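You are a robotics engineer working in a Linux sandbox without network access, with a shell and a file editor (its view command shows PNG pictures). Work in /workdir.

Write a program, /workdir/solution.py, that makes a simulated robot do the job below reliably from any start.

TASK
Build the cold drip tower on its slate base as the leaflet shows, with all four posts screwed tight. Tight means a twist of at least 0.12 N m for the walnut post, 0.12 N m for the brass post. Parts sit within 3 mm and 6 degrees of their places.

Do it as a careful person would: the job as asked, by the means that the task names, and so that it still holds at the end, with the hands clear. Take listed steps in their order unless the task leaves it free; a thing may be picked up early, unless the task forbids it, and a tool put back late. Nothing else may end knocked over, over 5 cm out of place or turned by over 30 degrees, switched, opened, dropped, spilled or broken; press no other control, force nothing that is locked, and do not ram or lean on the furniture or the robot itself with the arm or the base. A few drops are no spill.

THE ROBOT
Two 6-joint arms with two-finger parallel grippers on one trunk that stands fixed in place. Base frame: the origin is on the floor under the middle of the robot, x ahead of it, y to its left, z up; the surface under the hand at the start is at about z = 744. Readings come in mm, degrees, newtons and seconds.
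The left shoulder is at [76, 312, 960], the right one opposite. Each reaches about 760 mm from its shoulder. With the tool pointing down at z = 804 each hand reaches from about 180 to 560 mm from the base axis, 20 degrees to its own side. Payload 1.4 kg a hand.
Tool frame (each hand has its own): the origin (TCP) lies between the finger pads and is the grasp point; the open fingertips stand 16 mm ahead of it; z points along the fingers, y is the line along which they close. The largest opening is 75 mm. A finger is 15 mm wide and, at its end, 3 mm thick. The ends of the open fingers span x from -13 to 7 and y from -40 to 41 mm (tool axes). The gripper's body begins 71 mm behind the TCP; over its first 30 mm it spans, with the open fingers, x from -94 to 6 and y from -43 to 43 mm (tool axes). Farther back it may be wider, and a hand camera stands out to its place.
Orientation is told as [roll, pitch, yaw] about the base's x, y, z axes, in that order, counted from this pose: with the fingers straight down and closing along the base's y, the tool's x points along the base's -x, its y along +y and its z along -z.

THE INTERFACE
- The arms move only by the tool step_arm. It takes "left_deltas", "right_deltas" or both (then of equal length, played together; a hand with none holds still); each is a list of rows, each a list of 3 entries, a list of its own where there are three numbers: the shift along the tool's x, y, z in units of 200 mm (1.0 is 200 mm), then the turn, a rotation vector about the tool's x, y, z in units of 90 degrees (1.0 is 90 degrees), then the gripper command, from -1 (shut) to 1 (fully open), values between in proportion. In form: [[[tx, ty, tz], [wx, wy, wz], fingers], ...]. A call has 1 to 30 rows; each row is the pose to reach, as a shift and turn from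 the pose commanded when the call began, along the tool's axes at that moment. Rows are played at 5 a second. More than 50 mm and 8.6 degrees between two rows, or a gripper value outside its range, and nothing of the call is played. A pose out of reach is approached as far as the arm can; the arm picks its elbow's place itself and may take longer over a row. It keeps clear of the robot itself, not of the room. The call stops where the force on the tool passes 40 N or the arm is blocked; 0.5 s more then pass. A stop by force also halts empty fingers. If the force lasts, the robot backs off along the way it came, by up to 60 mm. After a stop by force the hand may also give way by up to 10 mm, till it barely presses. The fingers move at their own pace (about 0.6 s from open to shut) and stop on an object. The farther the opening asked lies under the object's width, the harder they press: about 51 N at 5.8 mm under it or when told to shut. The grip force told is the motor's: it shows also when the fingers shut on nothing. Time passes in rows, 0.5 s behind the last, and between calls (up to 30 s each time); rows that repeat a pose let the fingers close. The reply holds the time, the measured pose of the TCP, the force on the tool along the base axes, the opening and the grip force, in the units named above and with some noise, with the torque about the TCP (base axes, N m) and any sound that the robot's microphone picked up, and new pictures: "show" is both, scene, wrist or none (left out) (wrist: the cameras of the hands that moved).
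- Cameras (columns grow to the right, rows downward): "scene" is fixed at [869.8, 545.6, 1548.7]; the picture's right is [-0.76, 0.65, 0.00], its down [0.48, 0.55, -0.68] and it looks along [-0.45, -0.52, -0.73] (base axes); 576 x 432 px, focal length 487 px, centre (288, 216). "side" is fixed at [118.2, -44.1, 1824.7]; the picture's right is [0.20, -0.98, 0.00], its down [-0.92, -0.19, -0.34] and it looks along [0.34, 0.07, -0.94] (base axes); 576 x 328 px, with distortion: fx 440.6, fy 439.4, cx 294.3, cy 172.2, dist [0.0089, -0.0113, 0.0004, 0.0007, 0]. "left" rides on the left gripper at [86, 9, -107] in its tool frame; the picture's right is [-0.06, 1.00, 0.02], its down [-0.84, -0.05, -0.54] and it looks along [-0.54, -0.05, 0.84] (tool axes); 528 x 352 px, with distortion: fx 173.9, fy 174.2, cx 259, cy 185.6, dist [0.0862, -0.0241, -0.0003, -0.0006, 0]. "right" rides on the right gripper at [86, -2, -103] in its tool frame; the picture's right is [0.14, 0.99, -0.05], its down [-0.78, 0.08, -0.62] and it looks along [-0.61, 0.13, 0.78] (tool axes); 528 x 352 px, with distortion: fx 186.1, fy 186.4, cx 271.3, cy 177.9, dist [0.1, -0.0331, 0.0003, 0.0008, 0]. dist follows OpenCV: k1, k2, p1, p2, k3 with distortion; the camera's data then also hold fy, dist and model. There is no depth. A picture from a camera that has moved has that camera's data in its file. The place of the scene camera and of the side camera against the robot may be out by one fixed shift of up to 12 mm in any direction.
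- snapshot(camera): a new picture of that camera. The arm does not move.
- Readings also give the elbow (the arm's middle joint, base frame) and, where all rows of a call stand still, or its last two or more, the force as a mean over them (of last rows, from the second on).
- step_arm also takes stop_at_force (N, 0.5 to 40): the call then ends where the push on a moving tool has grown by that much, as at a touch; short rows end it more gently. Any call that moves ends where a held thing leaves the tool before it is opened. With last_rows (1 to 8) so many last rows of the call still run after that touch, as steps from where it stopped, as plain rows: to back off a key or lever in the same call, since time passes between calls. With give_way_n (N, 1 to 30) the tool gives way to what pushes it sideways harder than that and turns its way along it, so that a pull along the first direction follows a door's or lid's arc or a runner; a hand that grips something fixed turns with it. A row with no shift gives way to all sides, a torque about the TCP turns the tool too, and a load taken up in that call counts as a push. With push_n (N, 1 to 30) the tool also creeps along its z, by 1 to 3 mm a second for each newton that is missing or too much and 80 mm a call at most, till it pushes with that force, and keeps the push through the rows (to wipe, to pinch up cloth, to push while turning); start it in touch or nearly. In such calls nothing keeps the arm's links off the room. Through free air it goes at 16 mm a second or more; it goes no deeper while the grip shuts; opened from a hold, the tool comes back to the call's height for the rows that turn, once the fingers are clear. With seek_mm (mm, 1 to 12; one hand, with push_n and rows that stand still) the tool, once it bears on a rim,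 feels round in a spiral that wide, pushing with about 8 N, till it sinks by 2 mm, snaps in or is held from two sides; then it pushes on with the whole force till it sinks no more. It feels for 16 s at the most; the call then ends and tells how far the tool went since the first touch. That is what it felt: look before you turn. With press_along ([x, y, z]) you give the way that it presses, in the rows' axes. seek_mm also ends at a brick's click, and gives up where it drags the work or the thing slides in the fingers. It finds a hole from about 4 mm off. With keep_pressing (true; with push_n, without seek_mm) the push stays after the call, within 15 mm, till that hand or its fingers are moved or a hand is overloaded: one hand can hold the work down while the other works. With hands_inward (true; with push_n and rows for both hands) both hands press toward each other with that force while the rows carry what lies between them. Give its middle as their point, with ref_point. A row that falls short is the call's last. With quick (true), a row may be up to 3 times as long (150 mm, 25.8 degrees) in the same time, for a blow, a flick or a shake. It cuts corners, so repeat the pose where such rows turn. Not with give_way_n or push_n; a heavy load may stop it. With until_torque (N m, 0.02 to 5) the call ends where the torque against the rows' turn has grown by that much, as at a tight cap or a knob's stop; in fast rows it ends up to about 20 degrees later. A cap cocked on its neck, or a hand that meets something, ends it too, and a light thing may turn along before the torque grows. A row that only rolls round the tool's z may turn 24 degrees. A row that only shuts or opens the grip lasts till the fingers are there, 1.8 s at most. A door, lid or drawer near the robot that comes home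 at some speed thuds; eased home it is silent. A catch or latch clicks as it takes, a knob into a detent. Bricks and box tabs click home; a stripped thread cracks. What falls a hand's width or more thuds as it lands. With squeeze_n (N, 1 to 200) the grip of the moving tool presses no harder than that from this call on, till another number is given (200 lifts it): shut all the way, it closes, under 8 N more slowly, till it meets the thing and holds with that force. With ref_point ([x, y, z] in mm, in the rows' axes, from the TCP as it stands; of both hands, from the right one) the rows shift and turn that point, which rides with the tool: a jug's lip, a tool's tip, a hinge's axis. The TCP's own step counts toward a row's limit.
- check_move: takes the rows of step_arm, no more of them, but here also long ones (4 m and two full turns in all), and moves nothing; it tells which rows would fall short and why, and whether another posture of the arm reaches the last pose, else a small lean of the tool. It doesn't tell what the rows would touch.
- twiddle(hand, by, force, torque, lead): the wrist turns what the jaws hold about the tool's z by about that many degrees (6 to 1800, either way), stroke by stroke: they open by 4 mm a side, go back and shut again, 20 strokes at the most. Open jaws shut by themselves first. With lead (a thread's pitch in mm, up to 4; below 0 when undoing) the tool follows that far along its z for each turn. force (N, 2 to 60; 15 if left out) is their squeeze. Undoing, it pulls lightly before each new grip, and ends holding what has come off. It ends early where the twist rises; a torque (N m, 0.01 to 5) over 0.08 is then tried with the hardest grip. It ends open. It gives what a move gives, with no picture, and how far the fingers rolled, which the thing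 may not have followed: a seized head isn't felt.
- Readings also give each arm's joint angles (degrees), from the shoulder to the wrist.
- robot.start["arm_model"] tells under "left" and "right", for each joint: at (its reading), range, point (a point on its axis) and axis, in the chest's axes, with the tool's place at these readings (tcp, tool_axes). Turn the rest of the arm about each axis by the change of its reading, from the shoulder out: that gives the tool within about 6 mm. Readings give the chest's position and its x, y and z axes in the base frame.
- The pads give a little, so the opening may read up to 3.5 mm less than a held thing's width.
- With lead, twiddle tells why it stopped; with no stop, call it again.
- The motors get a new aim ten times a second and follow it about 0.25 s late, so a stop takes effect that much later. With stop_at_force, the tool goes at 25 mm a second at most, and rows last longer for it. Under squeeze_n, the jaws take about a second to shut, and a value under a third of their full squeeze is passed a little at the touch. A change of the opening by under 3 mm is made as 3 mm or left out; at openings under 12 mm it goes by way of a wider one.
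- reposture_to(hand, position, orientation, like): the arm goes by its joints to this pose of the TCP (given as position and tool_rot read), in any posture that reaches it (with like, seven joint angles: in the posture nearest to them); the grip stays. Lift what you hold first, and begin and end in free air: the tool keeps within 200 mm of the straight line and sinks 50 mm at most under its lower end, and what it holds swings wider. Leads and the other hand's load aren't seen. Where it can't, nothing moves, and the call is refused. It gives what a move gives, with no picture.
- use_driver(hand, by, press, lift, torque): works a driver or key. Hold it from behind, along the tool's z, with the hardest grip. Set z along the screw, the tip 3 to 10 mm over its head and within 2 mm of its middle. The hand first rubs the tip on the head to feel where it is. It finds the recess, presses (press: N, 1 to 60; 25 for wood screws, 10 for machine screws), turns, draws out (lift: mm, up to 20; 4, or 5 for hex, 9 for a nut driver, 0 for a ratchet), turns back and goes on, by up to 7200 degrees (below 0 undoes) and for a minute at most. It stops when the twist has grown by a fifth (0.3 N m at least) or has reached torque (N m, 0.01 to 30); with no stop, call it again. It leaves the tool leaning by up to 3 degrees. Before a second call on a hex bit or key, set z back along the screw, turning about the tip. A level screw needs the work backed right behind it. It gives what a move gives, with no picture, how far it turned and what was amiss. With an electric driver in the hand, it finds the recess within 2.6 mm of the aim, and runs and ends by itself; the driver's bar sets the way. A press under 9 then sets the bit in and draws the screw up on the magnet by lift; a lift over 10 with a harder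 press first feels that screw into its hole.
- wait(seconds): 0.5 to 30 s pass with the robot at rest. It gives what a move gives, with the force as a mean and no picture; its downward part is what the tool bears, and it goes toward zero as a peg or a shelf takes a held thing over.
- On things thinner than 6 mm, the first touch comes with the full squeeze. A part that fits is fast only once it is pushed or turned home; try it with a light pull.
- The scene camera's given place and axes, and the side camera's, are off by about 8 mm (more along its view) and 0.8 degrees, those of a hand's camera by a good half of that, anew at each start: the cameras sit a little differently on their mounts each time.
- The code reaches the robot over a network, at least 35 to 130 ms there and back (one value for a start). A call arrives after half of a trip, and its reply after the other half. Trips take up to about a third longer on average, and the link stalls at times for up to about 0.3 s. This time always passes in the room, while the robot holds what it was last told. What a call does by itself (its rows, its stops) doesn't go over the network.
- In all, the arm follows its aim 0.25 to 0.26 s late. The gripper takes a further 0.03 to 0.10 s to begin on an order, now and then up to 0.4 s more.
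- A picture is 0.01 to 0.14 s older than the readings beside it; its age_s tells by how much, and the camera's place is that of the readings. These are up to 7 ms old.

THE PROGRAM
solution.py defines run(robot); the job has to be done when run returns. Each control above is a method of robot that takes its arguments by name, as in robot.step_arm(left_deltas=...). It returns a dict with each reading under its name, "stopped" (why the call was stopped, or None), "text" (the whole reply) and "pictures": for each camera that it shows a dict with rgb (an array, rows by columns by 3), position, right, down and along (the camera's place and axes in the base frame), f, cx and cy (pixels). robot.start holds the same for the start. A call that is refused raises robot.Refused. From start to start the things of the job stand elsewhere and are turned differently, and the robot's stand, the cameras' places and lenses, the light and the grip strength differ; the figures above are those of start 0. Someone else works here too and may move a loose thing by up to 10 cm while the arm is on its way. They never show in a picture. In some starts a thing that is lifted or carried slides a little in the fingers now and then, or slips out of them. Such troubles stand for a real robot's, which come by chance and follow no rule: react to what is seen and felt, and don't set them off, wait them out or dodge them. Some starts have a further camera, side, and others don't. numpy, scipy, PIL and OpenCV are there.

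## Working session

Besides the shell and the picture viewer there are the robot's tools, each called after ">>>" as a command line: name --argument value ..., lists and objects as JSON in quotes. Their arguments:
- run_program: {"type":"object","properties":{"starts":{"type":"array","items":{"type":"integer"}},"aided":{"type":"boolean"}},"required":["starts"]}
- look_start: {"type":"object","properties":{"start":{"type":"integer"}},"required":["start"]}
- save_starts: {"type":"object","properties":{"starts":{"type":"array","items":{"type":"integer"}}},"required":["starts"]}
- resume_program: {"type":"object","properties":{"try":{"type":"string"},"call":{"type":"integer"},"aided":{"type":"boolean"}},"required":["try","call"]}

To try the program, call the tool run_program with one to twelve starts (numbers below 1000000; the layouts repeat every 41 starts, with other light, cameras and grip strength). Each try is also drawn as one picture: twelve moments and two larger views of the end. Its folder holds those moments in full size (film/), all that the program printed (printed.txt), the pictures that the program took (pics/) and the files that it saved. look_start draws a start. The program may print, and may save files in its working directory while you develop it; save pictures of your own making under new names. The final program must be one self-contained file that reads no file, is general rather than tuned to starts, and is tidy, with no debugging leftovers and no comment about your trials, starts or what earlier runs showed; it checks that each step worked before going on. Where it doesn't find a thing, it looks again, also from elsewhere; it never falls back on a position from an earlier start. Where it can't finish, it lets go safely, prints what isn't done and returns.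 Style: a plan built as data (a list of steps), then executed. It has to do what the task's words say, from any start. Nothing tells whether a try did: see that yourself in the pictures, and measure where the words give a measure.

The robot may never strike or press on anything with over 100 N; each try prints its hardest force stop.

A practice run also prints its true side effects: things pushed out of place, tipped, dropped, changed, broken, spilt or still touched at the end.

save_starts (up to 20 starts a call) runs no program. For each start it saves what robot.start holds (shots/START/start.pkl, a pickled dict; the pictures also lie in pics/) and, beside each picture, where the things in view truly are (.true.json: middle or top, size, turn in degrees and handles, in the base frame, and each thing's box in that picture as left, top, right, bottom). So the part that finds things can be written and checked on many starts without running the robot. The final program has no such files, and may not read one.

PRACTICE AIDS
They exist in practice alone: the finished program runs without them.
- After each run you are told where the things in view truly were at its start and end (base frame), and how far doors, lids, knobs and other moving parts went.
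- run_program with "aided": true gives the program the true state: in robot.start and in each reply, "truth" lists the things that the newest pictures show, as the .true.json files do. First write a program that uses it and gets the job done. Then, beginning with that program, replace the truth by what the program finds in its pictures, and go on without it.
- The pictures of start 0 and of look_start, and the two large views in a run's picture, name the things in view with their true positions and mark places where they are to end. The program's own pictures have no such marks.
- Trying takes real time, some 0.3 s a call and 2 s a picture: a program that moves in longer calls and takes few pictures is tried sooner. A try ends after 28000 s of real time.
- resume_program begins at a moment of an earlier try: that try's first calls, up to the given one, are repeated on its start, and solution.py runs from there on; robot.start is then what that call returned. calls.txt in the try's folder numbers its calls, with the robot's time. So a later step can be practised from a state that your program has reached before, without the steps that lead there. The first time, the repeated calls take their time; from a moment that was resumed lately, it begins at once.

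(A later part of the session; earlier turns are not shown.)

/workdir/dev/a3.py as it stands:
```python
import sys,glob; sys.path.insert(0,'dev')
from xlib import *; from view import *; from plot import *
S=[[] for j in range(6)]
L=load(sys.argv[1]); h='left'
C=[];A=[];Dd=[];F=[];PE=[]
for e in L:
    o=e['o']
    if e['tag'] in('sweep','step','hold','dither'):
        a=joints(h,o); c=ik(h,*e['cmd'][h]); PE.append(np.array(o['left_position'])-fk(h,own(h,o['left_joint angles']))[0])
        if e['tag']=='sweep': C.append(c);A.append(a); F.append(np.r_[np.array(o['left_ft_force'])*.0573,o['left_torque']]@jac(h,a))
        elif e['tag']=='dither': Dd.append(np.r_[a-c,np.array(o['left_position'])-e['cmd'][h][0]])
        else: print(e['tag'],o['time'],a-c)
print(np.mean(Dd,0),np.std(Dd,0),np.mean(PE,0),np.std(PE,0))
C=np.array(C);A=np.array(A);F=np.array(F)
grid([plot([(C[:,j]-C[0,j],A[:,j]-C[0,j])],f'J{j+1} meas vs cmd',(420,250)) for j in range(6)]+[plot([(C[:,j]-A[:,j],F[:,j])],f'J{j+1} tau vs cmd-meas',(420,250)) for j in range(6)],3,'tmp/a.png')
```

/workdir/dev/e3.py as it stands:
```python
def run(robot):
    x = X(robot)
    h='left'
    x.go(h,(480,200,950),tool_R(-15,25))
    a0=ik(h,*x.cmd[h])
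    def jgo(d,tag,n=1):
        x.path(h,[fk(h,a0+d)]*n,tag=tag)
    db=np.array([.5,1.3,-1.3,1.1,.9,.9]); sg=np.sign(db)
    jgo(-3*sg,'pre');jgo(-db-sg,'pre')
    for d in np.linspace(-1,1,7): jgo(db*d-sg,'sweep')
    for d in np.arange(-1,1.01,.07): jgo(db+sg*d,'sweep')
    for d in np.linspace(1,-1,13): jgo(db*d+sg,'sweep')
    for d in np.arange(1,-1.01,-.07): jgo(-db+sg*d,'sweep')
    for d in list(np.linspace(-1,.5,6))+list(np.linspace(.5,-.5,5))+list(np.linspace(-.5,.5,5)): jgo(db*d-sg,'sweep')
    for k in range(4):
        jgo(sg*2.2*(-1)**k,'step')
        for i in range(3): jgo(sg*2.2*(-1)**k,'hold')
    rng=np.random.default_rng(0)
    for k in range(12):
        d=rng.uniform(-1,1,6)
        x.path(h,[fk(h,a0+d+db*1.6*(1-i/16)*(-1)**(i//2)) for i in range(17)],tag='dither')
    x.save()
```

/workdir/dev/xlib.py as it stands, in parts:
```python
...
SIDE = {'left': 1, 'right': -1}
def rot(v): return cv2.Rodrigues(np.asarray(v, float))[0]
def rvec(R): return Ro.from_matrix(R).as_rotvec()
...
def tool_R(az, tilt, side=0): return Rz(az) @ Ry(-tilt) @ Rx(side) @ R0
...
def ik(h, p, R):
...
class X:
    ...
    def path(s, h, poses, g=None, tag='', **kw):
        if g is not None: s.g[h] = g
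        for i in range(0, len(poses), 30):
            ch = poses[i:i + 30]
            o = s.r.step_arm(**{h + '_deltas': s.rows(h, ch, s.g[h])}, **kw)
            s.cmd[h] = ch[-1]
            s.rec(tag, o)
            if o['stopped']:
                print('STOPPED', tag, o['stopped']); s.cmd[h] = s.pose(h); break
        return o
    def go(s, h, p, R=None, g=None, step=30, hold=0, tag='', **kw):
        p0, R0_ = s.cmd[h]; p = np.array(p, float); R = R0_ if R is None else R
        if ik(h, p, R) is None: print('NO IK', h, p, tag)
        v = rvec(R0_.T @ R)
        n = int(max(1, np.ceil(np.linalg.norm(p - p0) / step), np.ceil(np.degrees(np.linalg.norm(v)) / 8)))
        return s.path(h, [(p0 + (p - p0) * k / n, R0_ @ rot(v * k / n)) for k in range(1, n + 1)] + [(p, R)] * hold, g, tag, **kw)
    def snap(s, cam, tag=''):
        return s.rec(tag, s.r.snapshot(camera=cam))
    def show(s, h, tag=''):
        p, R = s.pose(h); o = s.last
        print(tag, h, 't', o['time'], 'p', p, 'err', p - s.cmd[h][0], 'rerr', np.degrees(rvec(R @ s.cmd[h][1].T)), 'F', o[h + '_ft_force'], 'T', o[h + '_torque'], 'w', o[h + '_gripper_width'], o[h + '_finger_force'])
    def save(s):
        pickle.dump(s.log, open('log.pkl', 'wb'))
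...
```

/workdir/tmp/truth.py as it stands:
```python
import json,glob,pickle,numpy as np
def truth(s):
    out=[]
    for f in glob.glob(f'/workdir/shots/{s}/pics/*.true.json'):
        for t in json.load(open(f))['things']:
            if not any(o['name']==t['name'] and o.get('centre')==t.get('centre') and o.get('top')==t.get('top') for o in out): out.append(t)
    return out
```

>>> run_program --starts '[1]' --aided true

```text
start 1: the program crashed; ended at 81 s after 102 calls; force stops 0; side effects: none; picture: runs/007_start1/film.png
truly, at the start (base frame, mm): slate tower base middle [348.0, -16.0, 760.0], turned 95.0 degrees; cork coaster middle [276.0, -196.0, 759.0], turned -27.0 degrees; glass server middle [495.0, -310.0, 791.0], turned 165.0 degrees; long deck middle [206.0, 187.0, 766.0], turned -101.0 degrees; short deck middle [355.0, 186.0, 761.0], turned -96.0 degrees; black seat ring middle [219.0, 352.0, 763.0], turned -11.0 degrees; brass finial middle [316.0, 281.0, 768.0], turned 86.0 degrees; black seat ring middle [308.0, 340.0, 763.0], turned 153.0 degrees; brass finial middle [366.0, 370.0, 768.0], turned 177.0 degrees; amber grounds glass middle [506.0, -180.0, 789.0], turned 101.0 degrees; white filter middle [271.0, -309.0, 776.0], turned -178.0 degrees; drip spreader middle [371.0, -312.0, 762.0], turned 68.0 degrees; blue water glass middle [365.0, -224.0, 796.0], turned 102.0 degrees; drip nozzle middle [455.0, -403.0, 795.0], turned 119.0 degrees; walnut cover middle [372.0, -403.0, 768.0], turned -146.0 degrees; walnut post middle [420.0, 216.0, 810.0], turned -21.0 degrees
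truly, at the end (base frame, mm): slate tower base middle [348.0, -16.0, 760.0], turned 95.0 degrees; cork coaster middle [276.0, -196.0, 759.0], turned -27.0 degrees; glass server middle [495.0, -310.0, 791.0], turned 165.0 degrees; long deck middle [206.0, 187.0, 766.0], turned -101.0 degrees; short deck middle [355.0, 186.0, 761.0], turned -96.0 degrees; black seat ring middle [219.0, 352.0, 763.0], turned -11.0 degrees; brass finial middle [316.0, 281.0, 768.0], turned 86.0 degrees; black seat ring middle [308.0, 340.0, 763.0], turned 153.0 degrees; brass finial middle [366.0, 370.0, 768.0], turned 177.0 degrees; amber grounds glass middle [506.0, -180.0, 789.0], turned 101.0 degrees; white filter middle [271.0, -309.0, 776.0], turned -178.0 degrees; drip spreader middle [371.0, -312.0, 762.0], turned 68.0 degrees; blue water glass middle [365.0, -224.0, 796.0], turned 102.0 degrees; drip nozzle middle [455.0, -403.0, 795.0], turned 119.0 degrees; walnut cover middle [372.0, -403.0, 768.0], turned -146.0 degrees; walnut post middle [420.0, 216.0, 810.0], turned -21.0 degrees
Traceback (most recent call last):
  File "solution.py", line 99, in run
    jgo(sg*2.2*(-1)**k,'step')
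    ~~~^^^^^^^^^^^^^^^^^^^^^^^
  File "solution.py", line 90, in jgo
    x.path(h,[fk(h,a0+d)]*n,tag=tag)
    ~~~~~~^^^^^^^^^^^^^^^^^^^^^^^^^^
  File "solution.py", line 57, in path
    o = s.r.step_arm(**{h + '_deltas': s.rows(h, ch, s.g[h])}, **kw)
Refused: row 1 steps farther than a row can; nothing moved
```

```bash
cd /workdir && python3 dev/a3.py 007
```

```text
Traceback (most recent call last):
  File "/workdir/dev/a3.py", line 4, in <module>
    L=load(sys.argv[1]); h='left'
  File "/workdir/dev/view.py", line 4, in load
    f=(glob.glob(f'/workdir/runs/{run}/log.pkl')+glob.glob(f'/workdir/runs/{run}*/log.pkl'))[0]
      ~~~~~~~~~~~~~~~~~~~~~~~~~~~~~~~~~~~~~~~~~~~~~~~~~~~~~~~~~~~~~~~~~~~~~~~~~~~~~~~~~~~~~~^^^
IndexError: list index out of range
```

View /workdir/tmp/a.png

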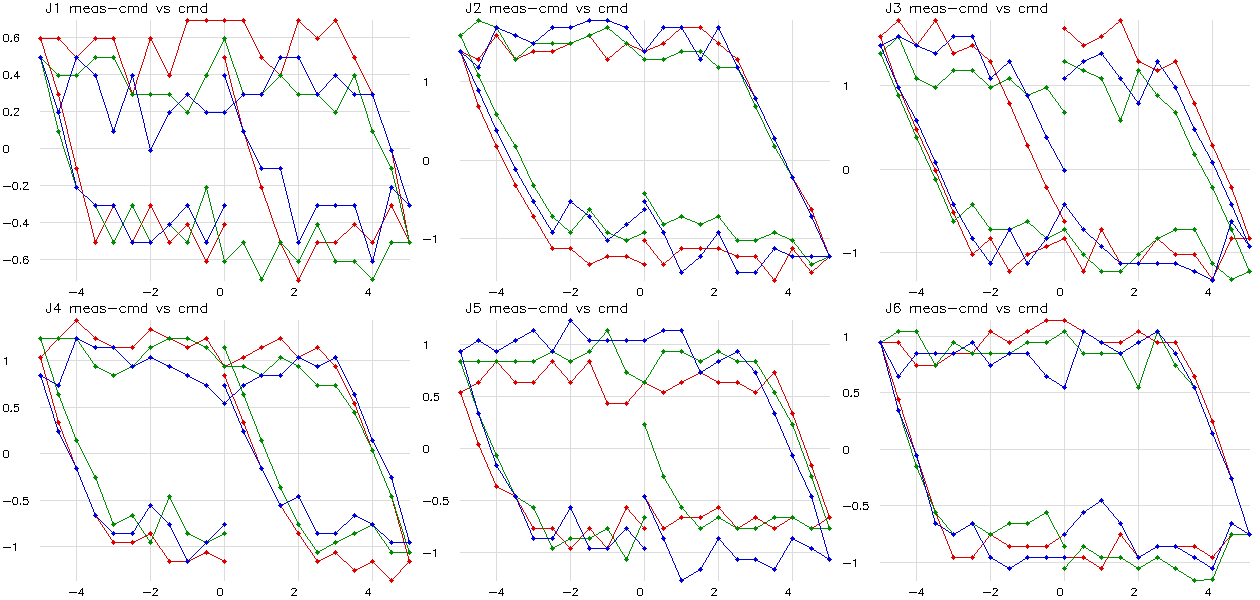

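```bash
cd /workdir && python3 - <<'E'
s=open('dev/xlib.py').read()
s=s.replace("""        if g is not None: s.g[h] = g
""","""        if g is not None: s.g[h] = g
        out = [s.cmd[h]]
        for p, R in poses:
            p0, Ra = out[-1]; v = rvec(Ra.T @ R); n = int(max(np.linalg.norm(p - p0) / 48, np.linalg.norm(v) / .145)) + 1
            out += [(p0 + (p - p0) * k / n, Ra @ rot(v * k / n)) for k in range(1, n + 1)]
        poses = out[1:]
""")
open('dev/xlib.py','w').write(s)
s=open('dev/e3.py').read()
s=s.replace("    x.save()","""    x.go(h,(348,120,860),tool_R(-30,0),g=-1)
    x.go(h,(420,60,800),tool_R(-30,0))
    for z in range(790,715,-6):
        x.go(h,(420,60,z),tag='press'); x.show(h)
    x.go(h,(420,60,820))
    x.go(h,(440,0,820),tool_R(-35,10)); x.go(h,(440,0,768)); x.show(h)
    for xx in range(430,350,-10):
        x.go(h,(xx,0,768),tag='push'); x.show(h)
    x.go(h,(450,0,850))
    x.save()""")
open('dev/e3.py','w').write(s)
E
cat dev/xlib.py dev/e3.py > solution.py
```

```text
(no output)
```

>>> run_program --starts '[1]' --aided true

```text
start 1: the program ran to its end; ended at 164 s after 152 calls; force stops 0; side effects: none; picture: runs/008_start1/film.png
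truly, at the start (base frame, mm): slate tower base middle [348.0, -16.0, 760.0], turned 95.0 degrees; cork coaster middle [276.0, -196.0, 759.0], turned -27.0 degrees; glass server middle [495.0, -310.0, 791.0], turned 165.0 degrees; long deck middle [206.0, 187.0, 766.0], turned -101.0 degrees; short deck middle [355.0, 186.0, 761.0], turned -96.0 degrees; black seat ring middle [219.0, 352.0, 763.0], turned -11.0 degrees; brass finial middle [316.0, 281.0, 768.0], turned 86.0 degrees; black seat ring middle [308.0, 340.0, 763.0], turned 153.0 degrees; brass finial middle [366.0, 370.0, 768.0], turned 177.0 degrees; amber grounds glass middle [506.0, -180.0, 789.0], turned 101.0 degrees; white filter middle [271.0, -309.0, 776.0], turned -178.0 degrees; drip spreader middle [371.0, -312.0, 762.0], turned 68.0 degrees; blue water glass middle [365.0, -224.0, 796.0], turned 102.0 degrees; drip nozzle middle [455.0, -403.0, 795.0], turned 119.0 degrees; walnut cover middle [372.0, -403.0, 768.0], turned -146.0 degrees; walnut post middle [420.0, 216.0, 810.0], turned -21.0 degrees
truly, at the end (base frame, mm): slate tower base middle [341.0, -17.0, 760.0], turned 97.0 degrees; cork coaster middle [276.0, -196.0, 759.0], turned -27.0 degrees; glass server middle [495.0, -310.0, 791.0], turned 165.0 degrees; long deck middle [206.0, 187.0, 766.0], turned -101.0 degrees; short deck middle [355.0, 186.0, 761.0], turned -96.0 degrees; black seat ring middle [219.0, 352.0, 763.0], turned -11.0 degrees; brass finial middle [316.0, 281.0, 768.0], turned 86.0 degrees; black seat ring middle [308.0, 340.0, 763.0], turned 153.0 degrees; brass finial middle [366.0, 370.0, 768.0], turned 177.0 degrees; amber grounds glass middle [506.0, -180.0, 789.0], turned 101.0 degrees; white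 filter middle [271.0, -309.0, 776.0], turned -178.0 degrees; drip spreader middle [371.0, -312.0, 762.0], turned 68.0 degrees; blue water glass middle [365.0, -224.0, 796.0], turned 102.0 degrees; drip nozzle middle [455.0, -403.0, 795.0], turned 119.0 degrees; walnut cover middle [372.0, -403.0, 768.0], turned -146.0 degrees; walnut post middle [420.0, 216.0, 810.0], turned -21.0 degrees
err [-0.05 -0.09 -0.4 ] F [-3.1, 1.8, 2.4] T [0.03, 0.07, -0.06] w 0.0 39.4
 left t 146.0 p [423.4  62.4 778.8] err [ 3.4  2.4 12.8] rerr [-0.25 -0.43 -0.4 ] F [-2.2, 2.6, 2.0] T [0.02, 0.09, -0.12] w 0.0 39.1
 left t 146.8 p [425.   61.4 773.6] err [ 5.   1.4 13.6] rerr [-0.4  -0.69 -0.4 ] F [-1.7, 2.5, 2.9] T [0.07, 0.08, -0.05] w 0.0 39.1
 left t 147.5 p [426.1  60.4 768.3] err [ 6.1  0.4 14.3] rerr [-0.5  -0.86 -0.4 ] F [-0.4, 1.5, 2.2] T [0.04, 0.07, -0.07] w 0.0 39.1
 left t 148.3 p [427.2  59.7 762.9] err [ 7.2 -0.3 14.9] rerr [-0.6  -1.04 -0.4 ] F [0.9, 0.1, 2.2] T [0.05, 0.04, -0.06] w 0.0 39.2
 left t 149.1 p [427.5  59.6 760.5] err [ 7.5 -0.4 18.5] rerr [-0.7  -1.21 -0.4 ] F [1.0, 0.8, 5.2] T [0.0, 0.08, -0.06] w 0.0 39.2
 left t 149.9 p [427.4  59.6 760.1] err [ 7.4 -0.4 24.1] rerr [-0.7  -1.21 -0.4 ] F [-0.1, 1.8, 7.3] T [0.05, 0.11, -0.05] w 0.0 39.3
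 left t 150.7 p [427.6  59.7 759.8] err [ 7.6 -0.3 29.8] rerr [-0.7  -1.21 -0.4 ] F [-0.7, 1.9, 8.5] T [0.05, 0.11, -0.05] w 0.0 39.6
 left t 151.5 p [427.6  59.6 759.4] err [ 7.6 -0.4 35.4] rerr [-0.7  -1.21 -0.4 ] F [-2.3, 3.5, 11.9] T [0.05, 0.15, -0.07] w 0.0 39.6
 left t 152.2 p [427.7  59.5 759. ] err [ 7.7 -0.5 41. ] rerr [-0.7  -1.21 -0.4 ] F [-3.0, 3.8, 14.8] T [0.07, 0.18, -0.04] w 0.0 39.2
 left t 155.8 p [437.4   1.4 780.4] err [-2.6  1.4 12.4] rerr [-0.01  0.5  -0.45] F [1.9, 0.4, 0.3] T [0.02, 0.1, -0.03] w 0.0 38.6
 left t 156.6 p [426.7   5.9 765. ] err [-3.3  5.9 -3. ] rerr [ 0.74  1.56 -0.35] F [5.4, -3.4, -1.9] T [0.05, 0.1, -0.07] w 0.0 39.0
 left t 157.3 p [425.1   3.7 763.2] err [ 5.1  3.7 -4.8] rerr [ 0.28  0.05 -0.17] F [9.4, -4.4, -0.7] T [0.0, 0.08, -0.08] w 0.0 39.3
 left t 158.1 p [417.5   2.3 763.3] err [ 7.5  2.3 -4.7] rerr [ 0.39 -0.64 -0.28] F [10.1, -4.1, -1.0] T [0.1, -0.01, -0.07] w 0.0 39.0
 left t 158.9 p [415.3   2.3 763.5] err [15.3  2.3 -4.5] rerr [ 0.   -1.71  0.09] F [10.6, -4.7, -0.5] T [0.04, 0.09, -0.05] w 0.0 39.1
 left t 159.7 p [414.4   2.4 763.7] err [24.4  2.4 -4.3] rerr [-0.35 -3.41  0.44] F [10.7, -4.6, -1.5] T [0.01, 0.12, -0.09] w 0.0 39.2
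 left t 160.5 p [413.6   2.3 764.2] err [33.6  2.3 -3.8] rerr [-0.65 -5.03  0.71] F [12.9, -4.9, -1.8] T [-0.02, 0.14, -0.11] w 0.0 39.3
 left t 161.2 p [409.8   3.4 766.3] err [39.8  3.4 -1.7] rerr [-0.75 -6.54  1.11] F [11.5, -3.1, -2.0] T [0.01, 0.05, -0.05] w 0.0 39.1
 left t 162.0 p [405.1   2.4 768.9] err [45.1  2.4  0.9] rerr [-0.78 -7.61  1.28] F [12.0, -3.2, -0.2] T [-0.02, -0.04, -0.12] w 0.0 38.2
```

```bash
cd /workdir && python3 dev/a3.py 008
```

```text
step 78.6 [-0.26 -1.11  0.85 -1.34 -1.18 -1.11]
hold 79.4 [-0.18 -0.93  0.82 -0.71 -0.7  -0.68]
hold 80.2 [-0.18 -0.93  0.82 -0.71 -0.7  -0.68]
hold 80.9 [-0.18 -0.93  0.82 -0.71 -0.7  -0.68]
step 81.9 [ 0.19  1.77 -1.44  1.89  0.81  1.22]
hold 82.8 [ 0.18  1.55 -1.42  1.35  0.61  0.73]
hold 83.5 [ 0.18  1.55 -1.42  1.35  0.61  0.73]
hold 84.3 [ 0.18  1.55 -1.42  1.35  0.61  0.73]
step 85.3 [-0.38 -1.07  0.77 -1.14 -0.8  -1.4 ]
hold 86.1 [-0.35 -0.83  0.64 -0.41 -0.48 -0.95]
hold 86.9 [-0.35 -0.84  0.65 -0.4  -0.48 -0.96]
hold 87.7 [-0.35 -0.84  0.65 -0.4  -0.48 -0.96]
step 88.7 [ 0.09  1.77 -1.48  1.65  0.84  0.83]
hold 89.5 [ 0.08  1.45 -0.83  0.91  0.71  0.77]
hold 90.3 [ 0.08  1.45 -0.83  0.91  0.71  0.77]
hold 91.1 [ 0.08  1.45 -0.83  0.91  0.71  0.77]
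[ 0.06  0.19  0.12  0.18 -0.05  0.06 -1.21  0.61 -2.2 ] [0.06 0.19 0.18 0.13 0.08 0.06 0.46 0.52 1.46] [-0.01 -0.   -0.08] [0.21 0.27 0.31]
```

View /workdir/tmp/a.png

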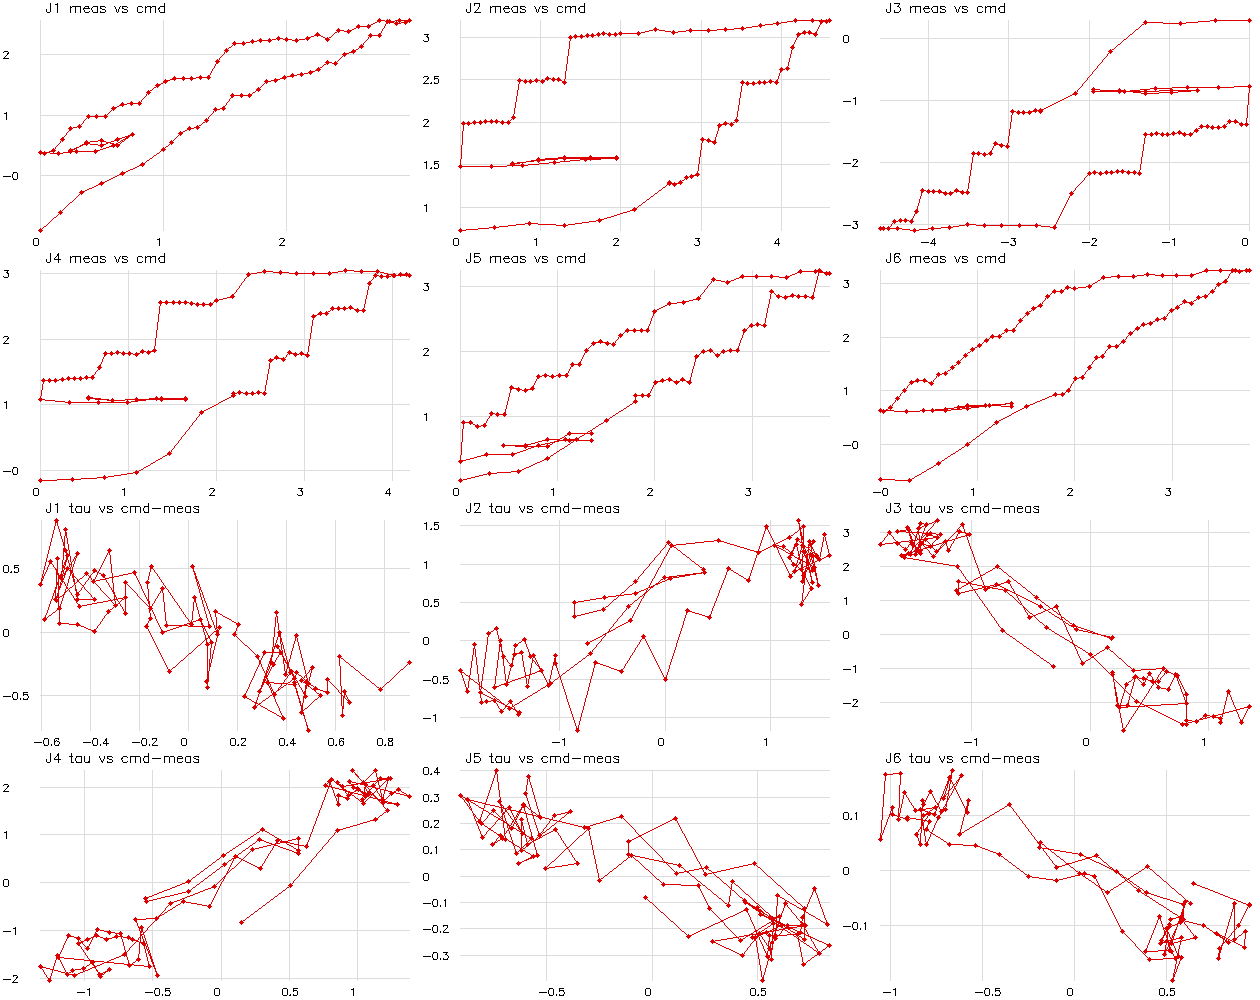

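```bash
cd /workdir && python3 - <<'E'
import sys; sys.path.insert(0,'tmp')
from truth import *
from collections import defaultdict
D=defaultdict(list);F=defaultdict(list);S=[];Z=[]
for s in range(41):
    T=truth(s); g=lambda n:[t for t in T if t['name']==n][0]
    b=g('slate tower base'); k=(b['size'][0]+b['size'][1]+g('long deck')['size'][0])/(190+120+170); S.append(k); Z.append(b['foot_top_z'][0])
    for t in T:
        D[t['name']].append(np.array(t['size'])/k); F[t['name']].append(int(t['foot_top_z'][0]-b['foot_top_z'][0]))
print(np.round(S,2),min(Z),max(Z))
for n in D: print(n,np.mean(D[n],0).round(2),np.std(D[n],0).round(2),sorted(set(F[n])))
E
cat > dev/e4.py <<'E'
def run(robot):
    x = X(robot)
    def shot(h,p,R,tag,g=None):
        p=np.array(p,float); a=ik(h,p,R)
        if a is None or a[2]<-62: return False
        x.go(h,p,R,hold=2,g=g); x.snap(h,tag); return True
    for h in SIDE:
        s=SIDE[h]
        for xx,y,z,az,t in [(270,440,950,0,0),(400,450,945,-20,5),(490,400,945,-60,10),(480,260,945,0,20),(370,250,945,40,0),(260,250,945,0,-5),(260,60,945,-10,0),(380,60,945,-70,0),(470,100,945,40,10),(520,60,1000,-30,45),(450,150,1080,-50,40),(270,440,1000,30,0)]:
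            if not shot(h,(xx,y*s,z),tool_R(az*s,t),'scan',g=1): print('no',xx,y)
    x.go('right',(380,-200,1060),tool_R(60,40),g=1)
    x.go('left',(380,110,1000),tool_R(0,0),g=-1)
    for p,az,t in [((400,-10,1090),80,45),((420,0,1130),80,45),((400,-60,1150),70,55)]: shot('right',p,tool_R(az,t),'grip')
    x.go('left',(380,110,1000),tool_R(0,0),g=1)
    shot('right',(400,-10,1080),tool_R(80,45),'grip')
    x.go('right',(400,-60,1100),tool_R(80,45))
    for az,t in [(-45,10),(-90,10),(60,0)]:
        x.go('left',(380,130,990),tool_R(az,t),hold=2); x.snap('right','grip')
    x.go('right',(270,-440,1000),tool_R(-30,0))
    rng=np.random.default_rng(2)
    for h,T in (('left',[(318,261,810),(316,-18,815),(439,142,830),(440,280,840),(538,152,915),(540,260,915),(430,-70,825)]),('right',[(500,-83,820),(331,-250,850),(339,-333,840),(424,-256,865),(465,-340,865),(438,-460,825),(540,-332,880),(579,-416,875),(572,-256,870)])):
        for p in T:
            n=0
            for k in range(200):
                q=np.array(p)+[*rng.uniform(-10,10,2),0]; R=tool_R(rng.uniform(-90,90) if p[2]>845 or p[0]<350 else rng.uniform(-50,50),rng.uniform(0,45) if p[2]>860 else rng.uniform(15,35))
                a=ik(h,q,R)
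                if a is None or a[2]<-58: continue
                c=x.cmd[h][0]; x.go(h,(c[0],c[1],max(c[2],920)));x.go(h,(q[0],q[1],920),R)
                shot(h,q,R,'near'); n+=1
                if n==2: break
        c=x.cmd[h][0]; x.go(h,(c[0]-30,c[1],950)); x.go(h,(270,440*SIDE[h],1000),tool_R(30*SIDE[h],0))
    x.save()
E
cat dev/xlib.py dev/e4.py > solution.py
```

```text
[1.06 1.03 0.97 1.04 0.93 0.95 0.99 1.08 0.99 0.97 0.92 1.06 1.01 0.97
 1.03 1.01 0.94 1.02 0.96 1.02 1.06 0.95 1.08 1.01 0.94 0.99 1.05 1.06
 0.95 1.01 1.04 0.98 0.99 0.95 0.99 0.94 0.93 1.02 1.02 1.03 1.07] 730.0 749.0
slate tower base [189.98 120.01  31.06] [0.22 0.25 0.29] [0]
cork coaster [56.83 56.83  9.02] [0.27 0.27 0.32] [9, 10, 11]
glass server [55.92 54.6  70.11] [0.3  0.25 0.29] [-2, 9, 10, 11]
long deck [170.01  57.9   22.97] [0.26 0.29 0.32] [0, 9, 10, 11]
short deck [127.97  57.9   11.92] [0.35 0.29 0.28] [0, 9, 10, 11]
black seat ring [48.1  48.1  16.02] [0.32 0.32 0.27] [-6, -5, -4, -1, 0, 9, 10, 11]
brass finial [18.82 18.82 25.5 ] [0.3  0.3  0.27] [-5, -2, 0, 9, 10, 11]
amber grounds glass [53.92 53.92 65.97] [0.32 0.32 0.27] [9, 10, 11]
white filter [45.17 45.17 41.  ] [0.27 0.27 0.29] [9, 10, 11]
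drip spreader [55.92 55.92 14.99] [0.3  0.3  0.27] [9, 10, 11]
blue water glass [53.92 53.92 80.05] [0.32 0.32 0.26] [0, 9, 10, 11]
drip nozzle [23.45 23.45 78.01] [0.24 0.24 0.31] [-8, 0, 9, 10, 11]
walnut cover [54.8  54.8  26.01] [0.27 0.27 0.3 ] [-6, -4, -2, -1, 9, 10, 11]
walnut post [ 19.95  19.95 107.43] [0.31 0.31 0.33] [9, 10, 11]
```

>>> run_program --starts '[82]' --aided true

```text
start 82: the program ran to its end; ended at 266 s after 197 calls; force stops 0; side effects: none; picture: runs/009_start82/film.png
truly, at the start (base frame, mm): slate tower base middle [502.0, -83.0, 760.0], turned -179.0 degrees; cork coaster middle [331.0, -250.0, 759.0], turned -11.0 degrees; glass server middle [572.0, -256.0, 792.0], turned 155.0 degrees; long deck middle [316.0, -18.0, 763.0], turned 77.0 degrees; short deck middle [439.0, 142.0, 761.0], turned -103.0 degrees; black seat ring middle [318.0, 261.0, 763.0], turned -67.0 degrees; brass finial middle [589.0, 330.0, 754.0], turned 95.0 degrees; black seat ring middle [475.0, 298.0, 763.0], turned 105.0 degrees; brass finial middle [464.0, 250.0, 768.0], turned -123.0 degrees; amber grounds glass middle [424.0, -256.0, 790.0], turned 109.0 degrees; white filter middle [339.0, -333.0, 776.0], turned -89.0 degrees; drip spreader middle [465.0, -327.0, 763.0], turned -97.0 degrees; blue water glass middle [540.0, -332.0, 797.0], turned 148.0 degrees; drip nozzle middle [579.0, -416.0, 796.0], turned -89.0 degrees; walnut cover middle [438.0, -460.0, 768.0], turned -60.0 degrees; walnut post middle [538.0, 152.0, 811.0], turned 96.0 degrees
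truly, at the end (base frame, mm): slate tower base middle [502.0, -83.0, 760.0], turned -179.0 degrees; cork coaster middle [331.0, -250.0, 759.0], turned -11.0 degrees; glass server middle [572.0, -256.0, 792.0], turned 155.0 degrees; long deck middle [316.0, -18.0, 763.0], turned 77.0 degrees; short deck middle [439.0, 142.0, 761.0], turned -103.0 degrees; black seat ring middle [318.0, 261.0, 763.0], turned -67.0 degrees; brass finial middle [589.0, 330.0, 754.0], turned 95.0 degrees; black seat ring middle [472.0, 298.0, 763.0], turned 106.0 degrees; brass finial middle [464.0, 250.0, 768.0], turned -123.0 degrees; amber grounds glass middle [424.0, -256.0, 790.0], turned 109.0 degrees; white filter middle [339.0, -333.0, 776.0], turned -89.0 degrees; drip spreader middle [465.0, -327.0, 763.0], turned -97.0 degrees; blue water glass middle [541.0, -330.0, 797.0], turned 137.0 degrees; drip nozzle middle [579.0, -416.0, 796.0], turned -89.0 degrees; walnut cover middle [438.0, -460.0, 768.0], turned -60.0 degrees; walnut post middle [538.0, 152.0, 811.0], turned 96.0 degrees
NO IK left [ 380.  110. 1000.] 
NO IK left [ 380.  110. 1000.] 
NO IK right [ 545.85 -333.88  920.  ] 
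NO IK right [ 545.85 -333.88  920.  ] 
NO IK right [ 581.45 -260.65  920.  ]
```

```bash
cd /workdir && python3 dev/view.py 009 1.2 3 - 28 29 30 31 32 33 34 && cp tmp/a.png tmp/b.png && python3 dev/view.py 009 1.2 3 0,80,528,352 35 37 42 43 45 47 53 55 57 59 61 63
```

```text
(no output)
```

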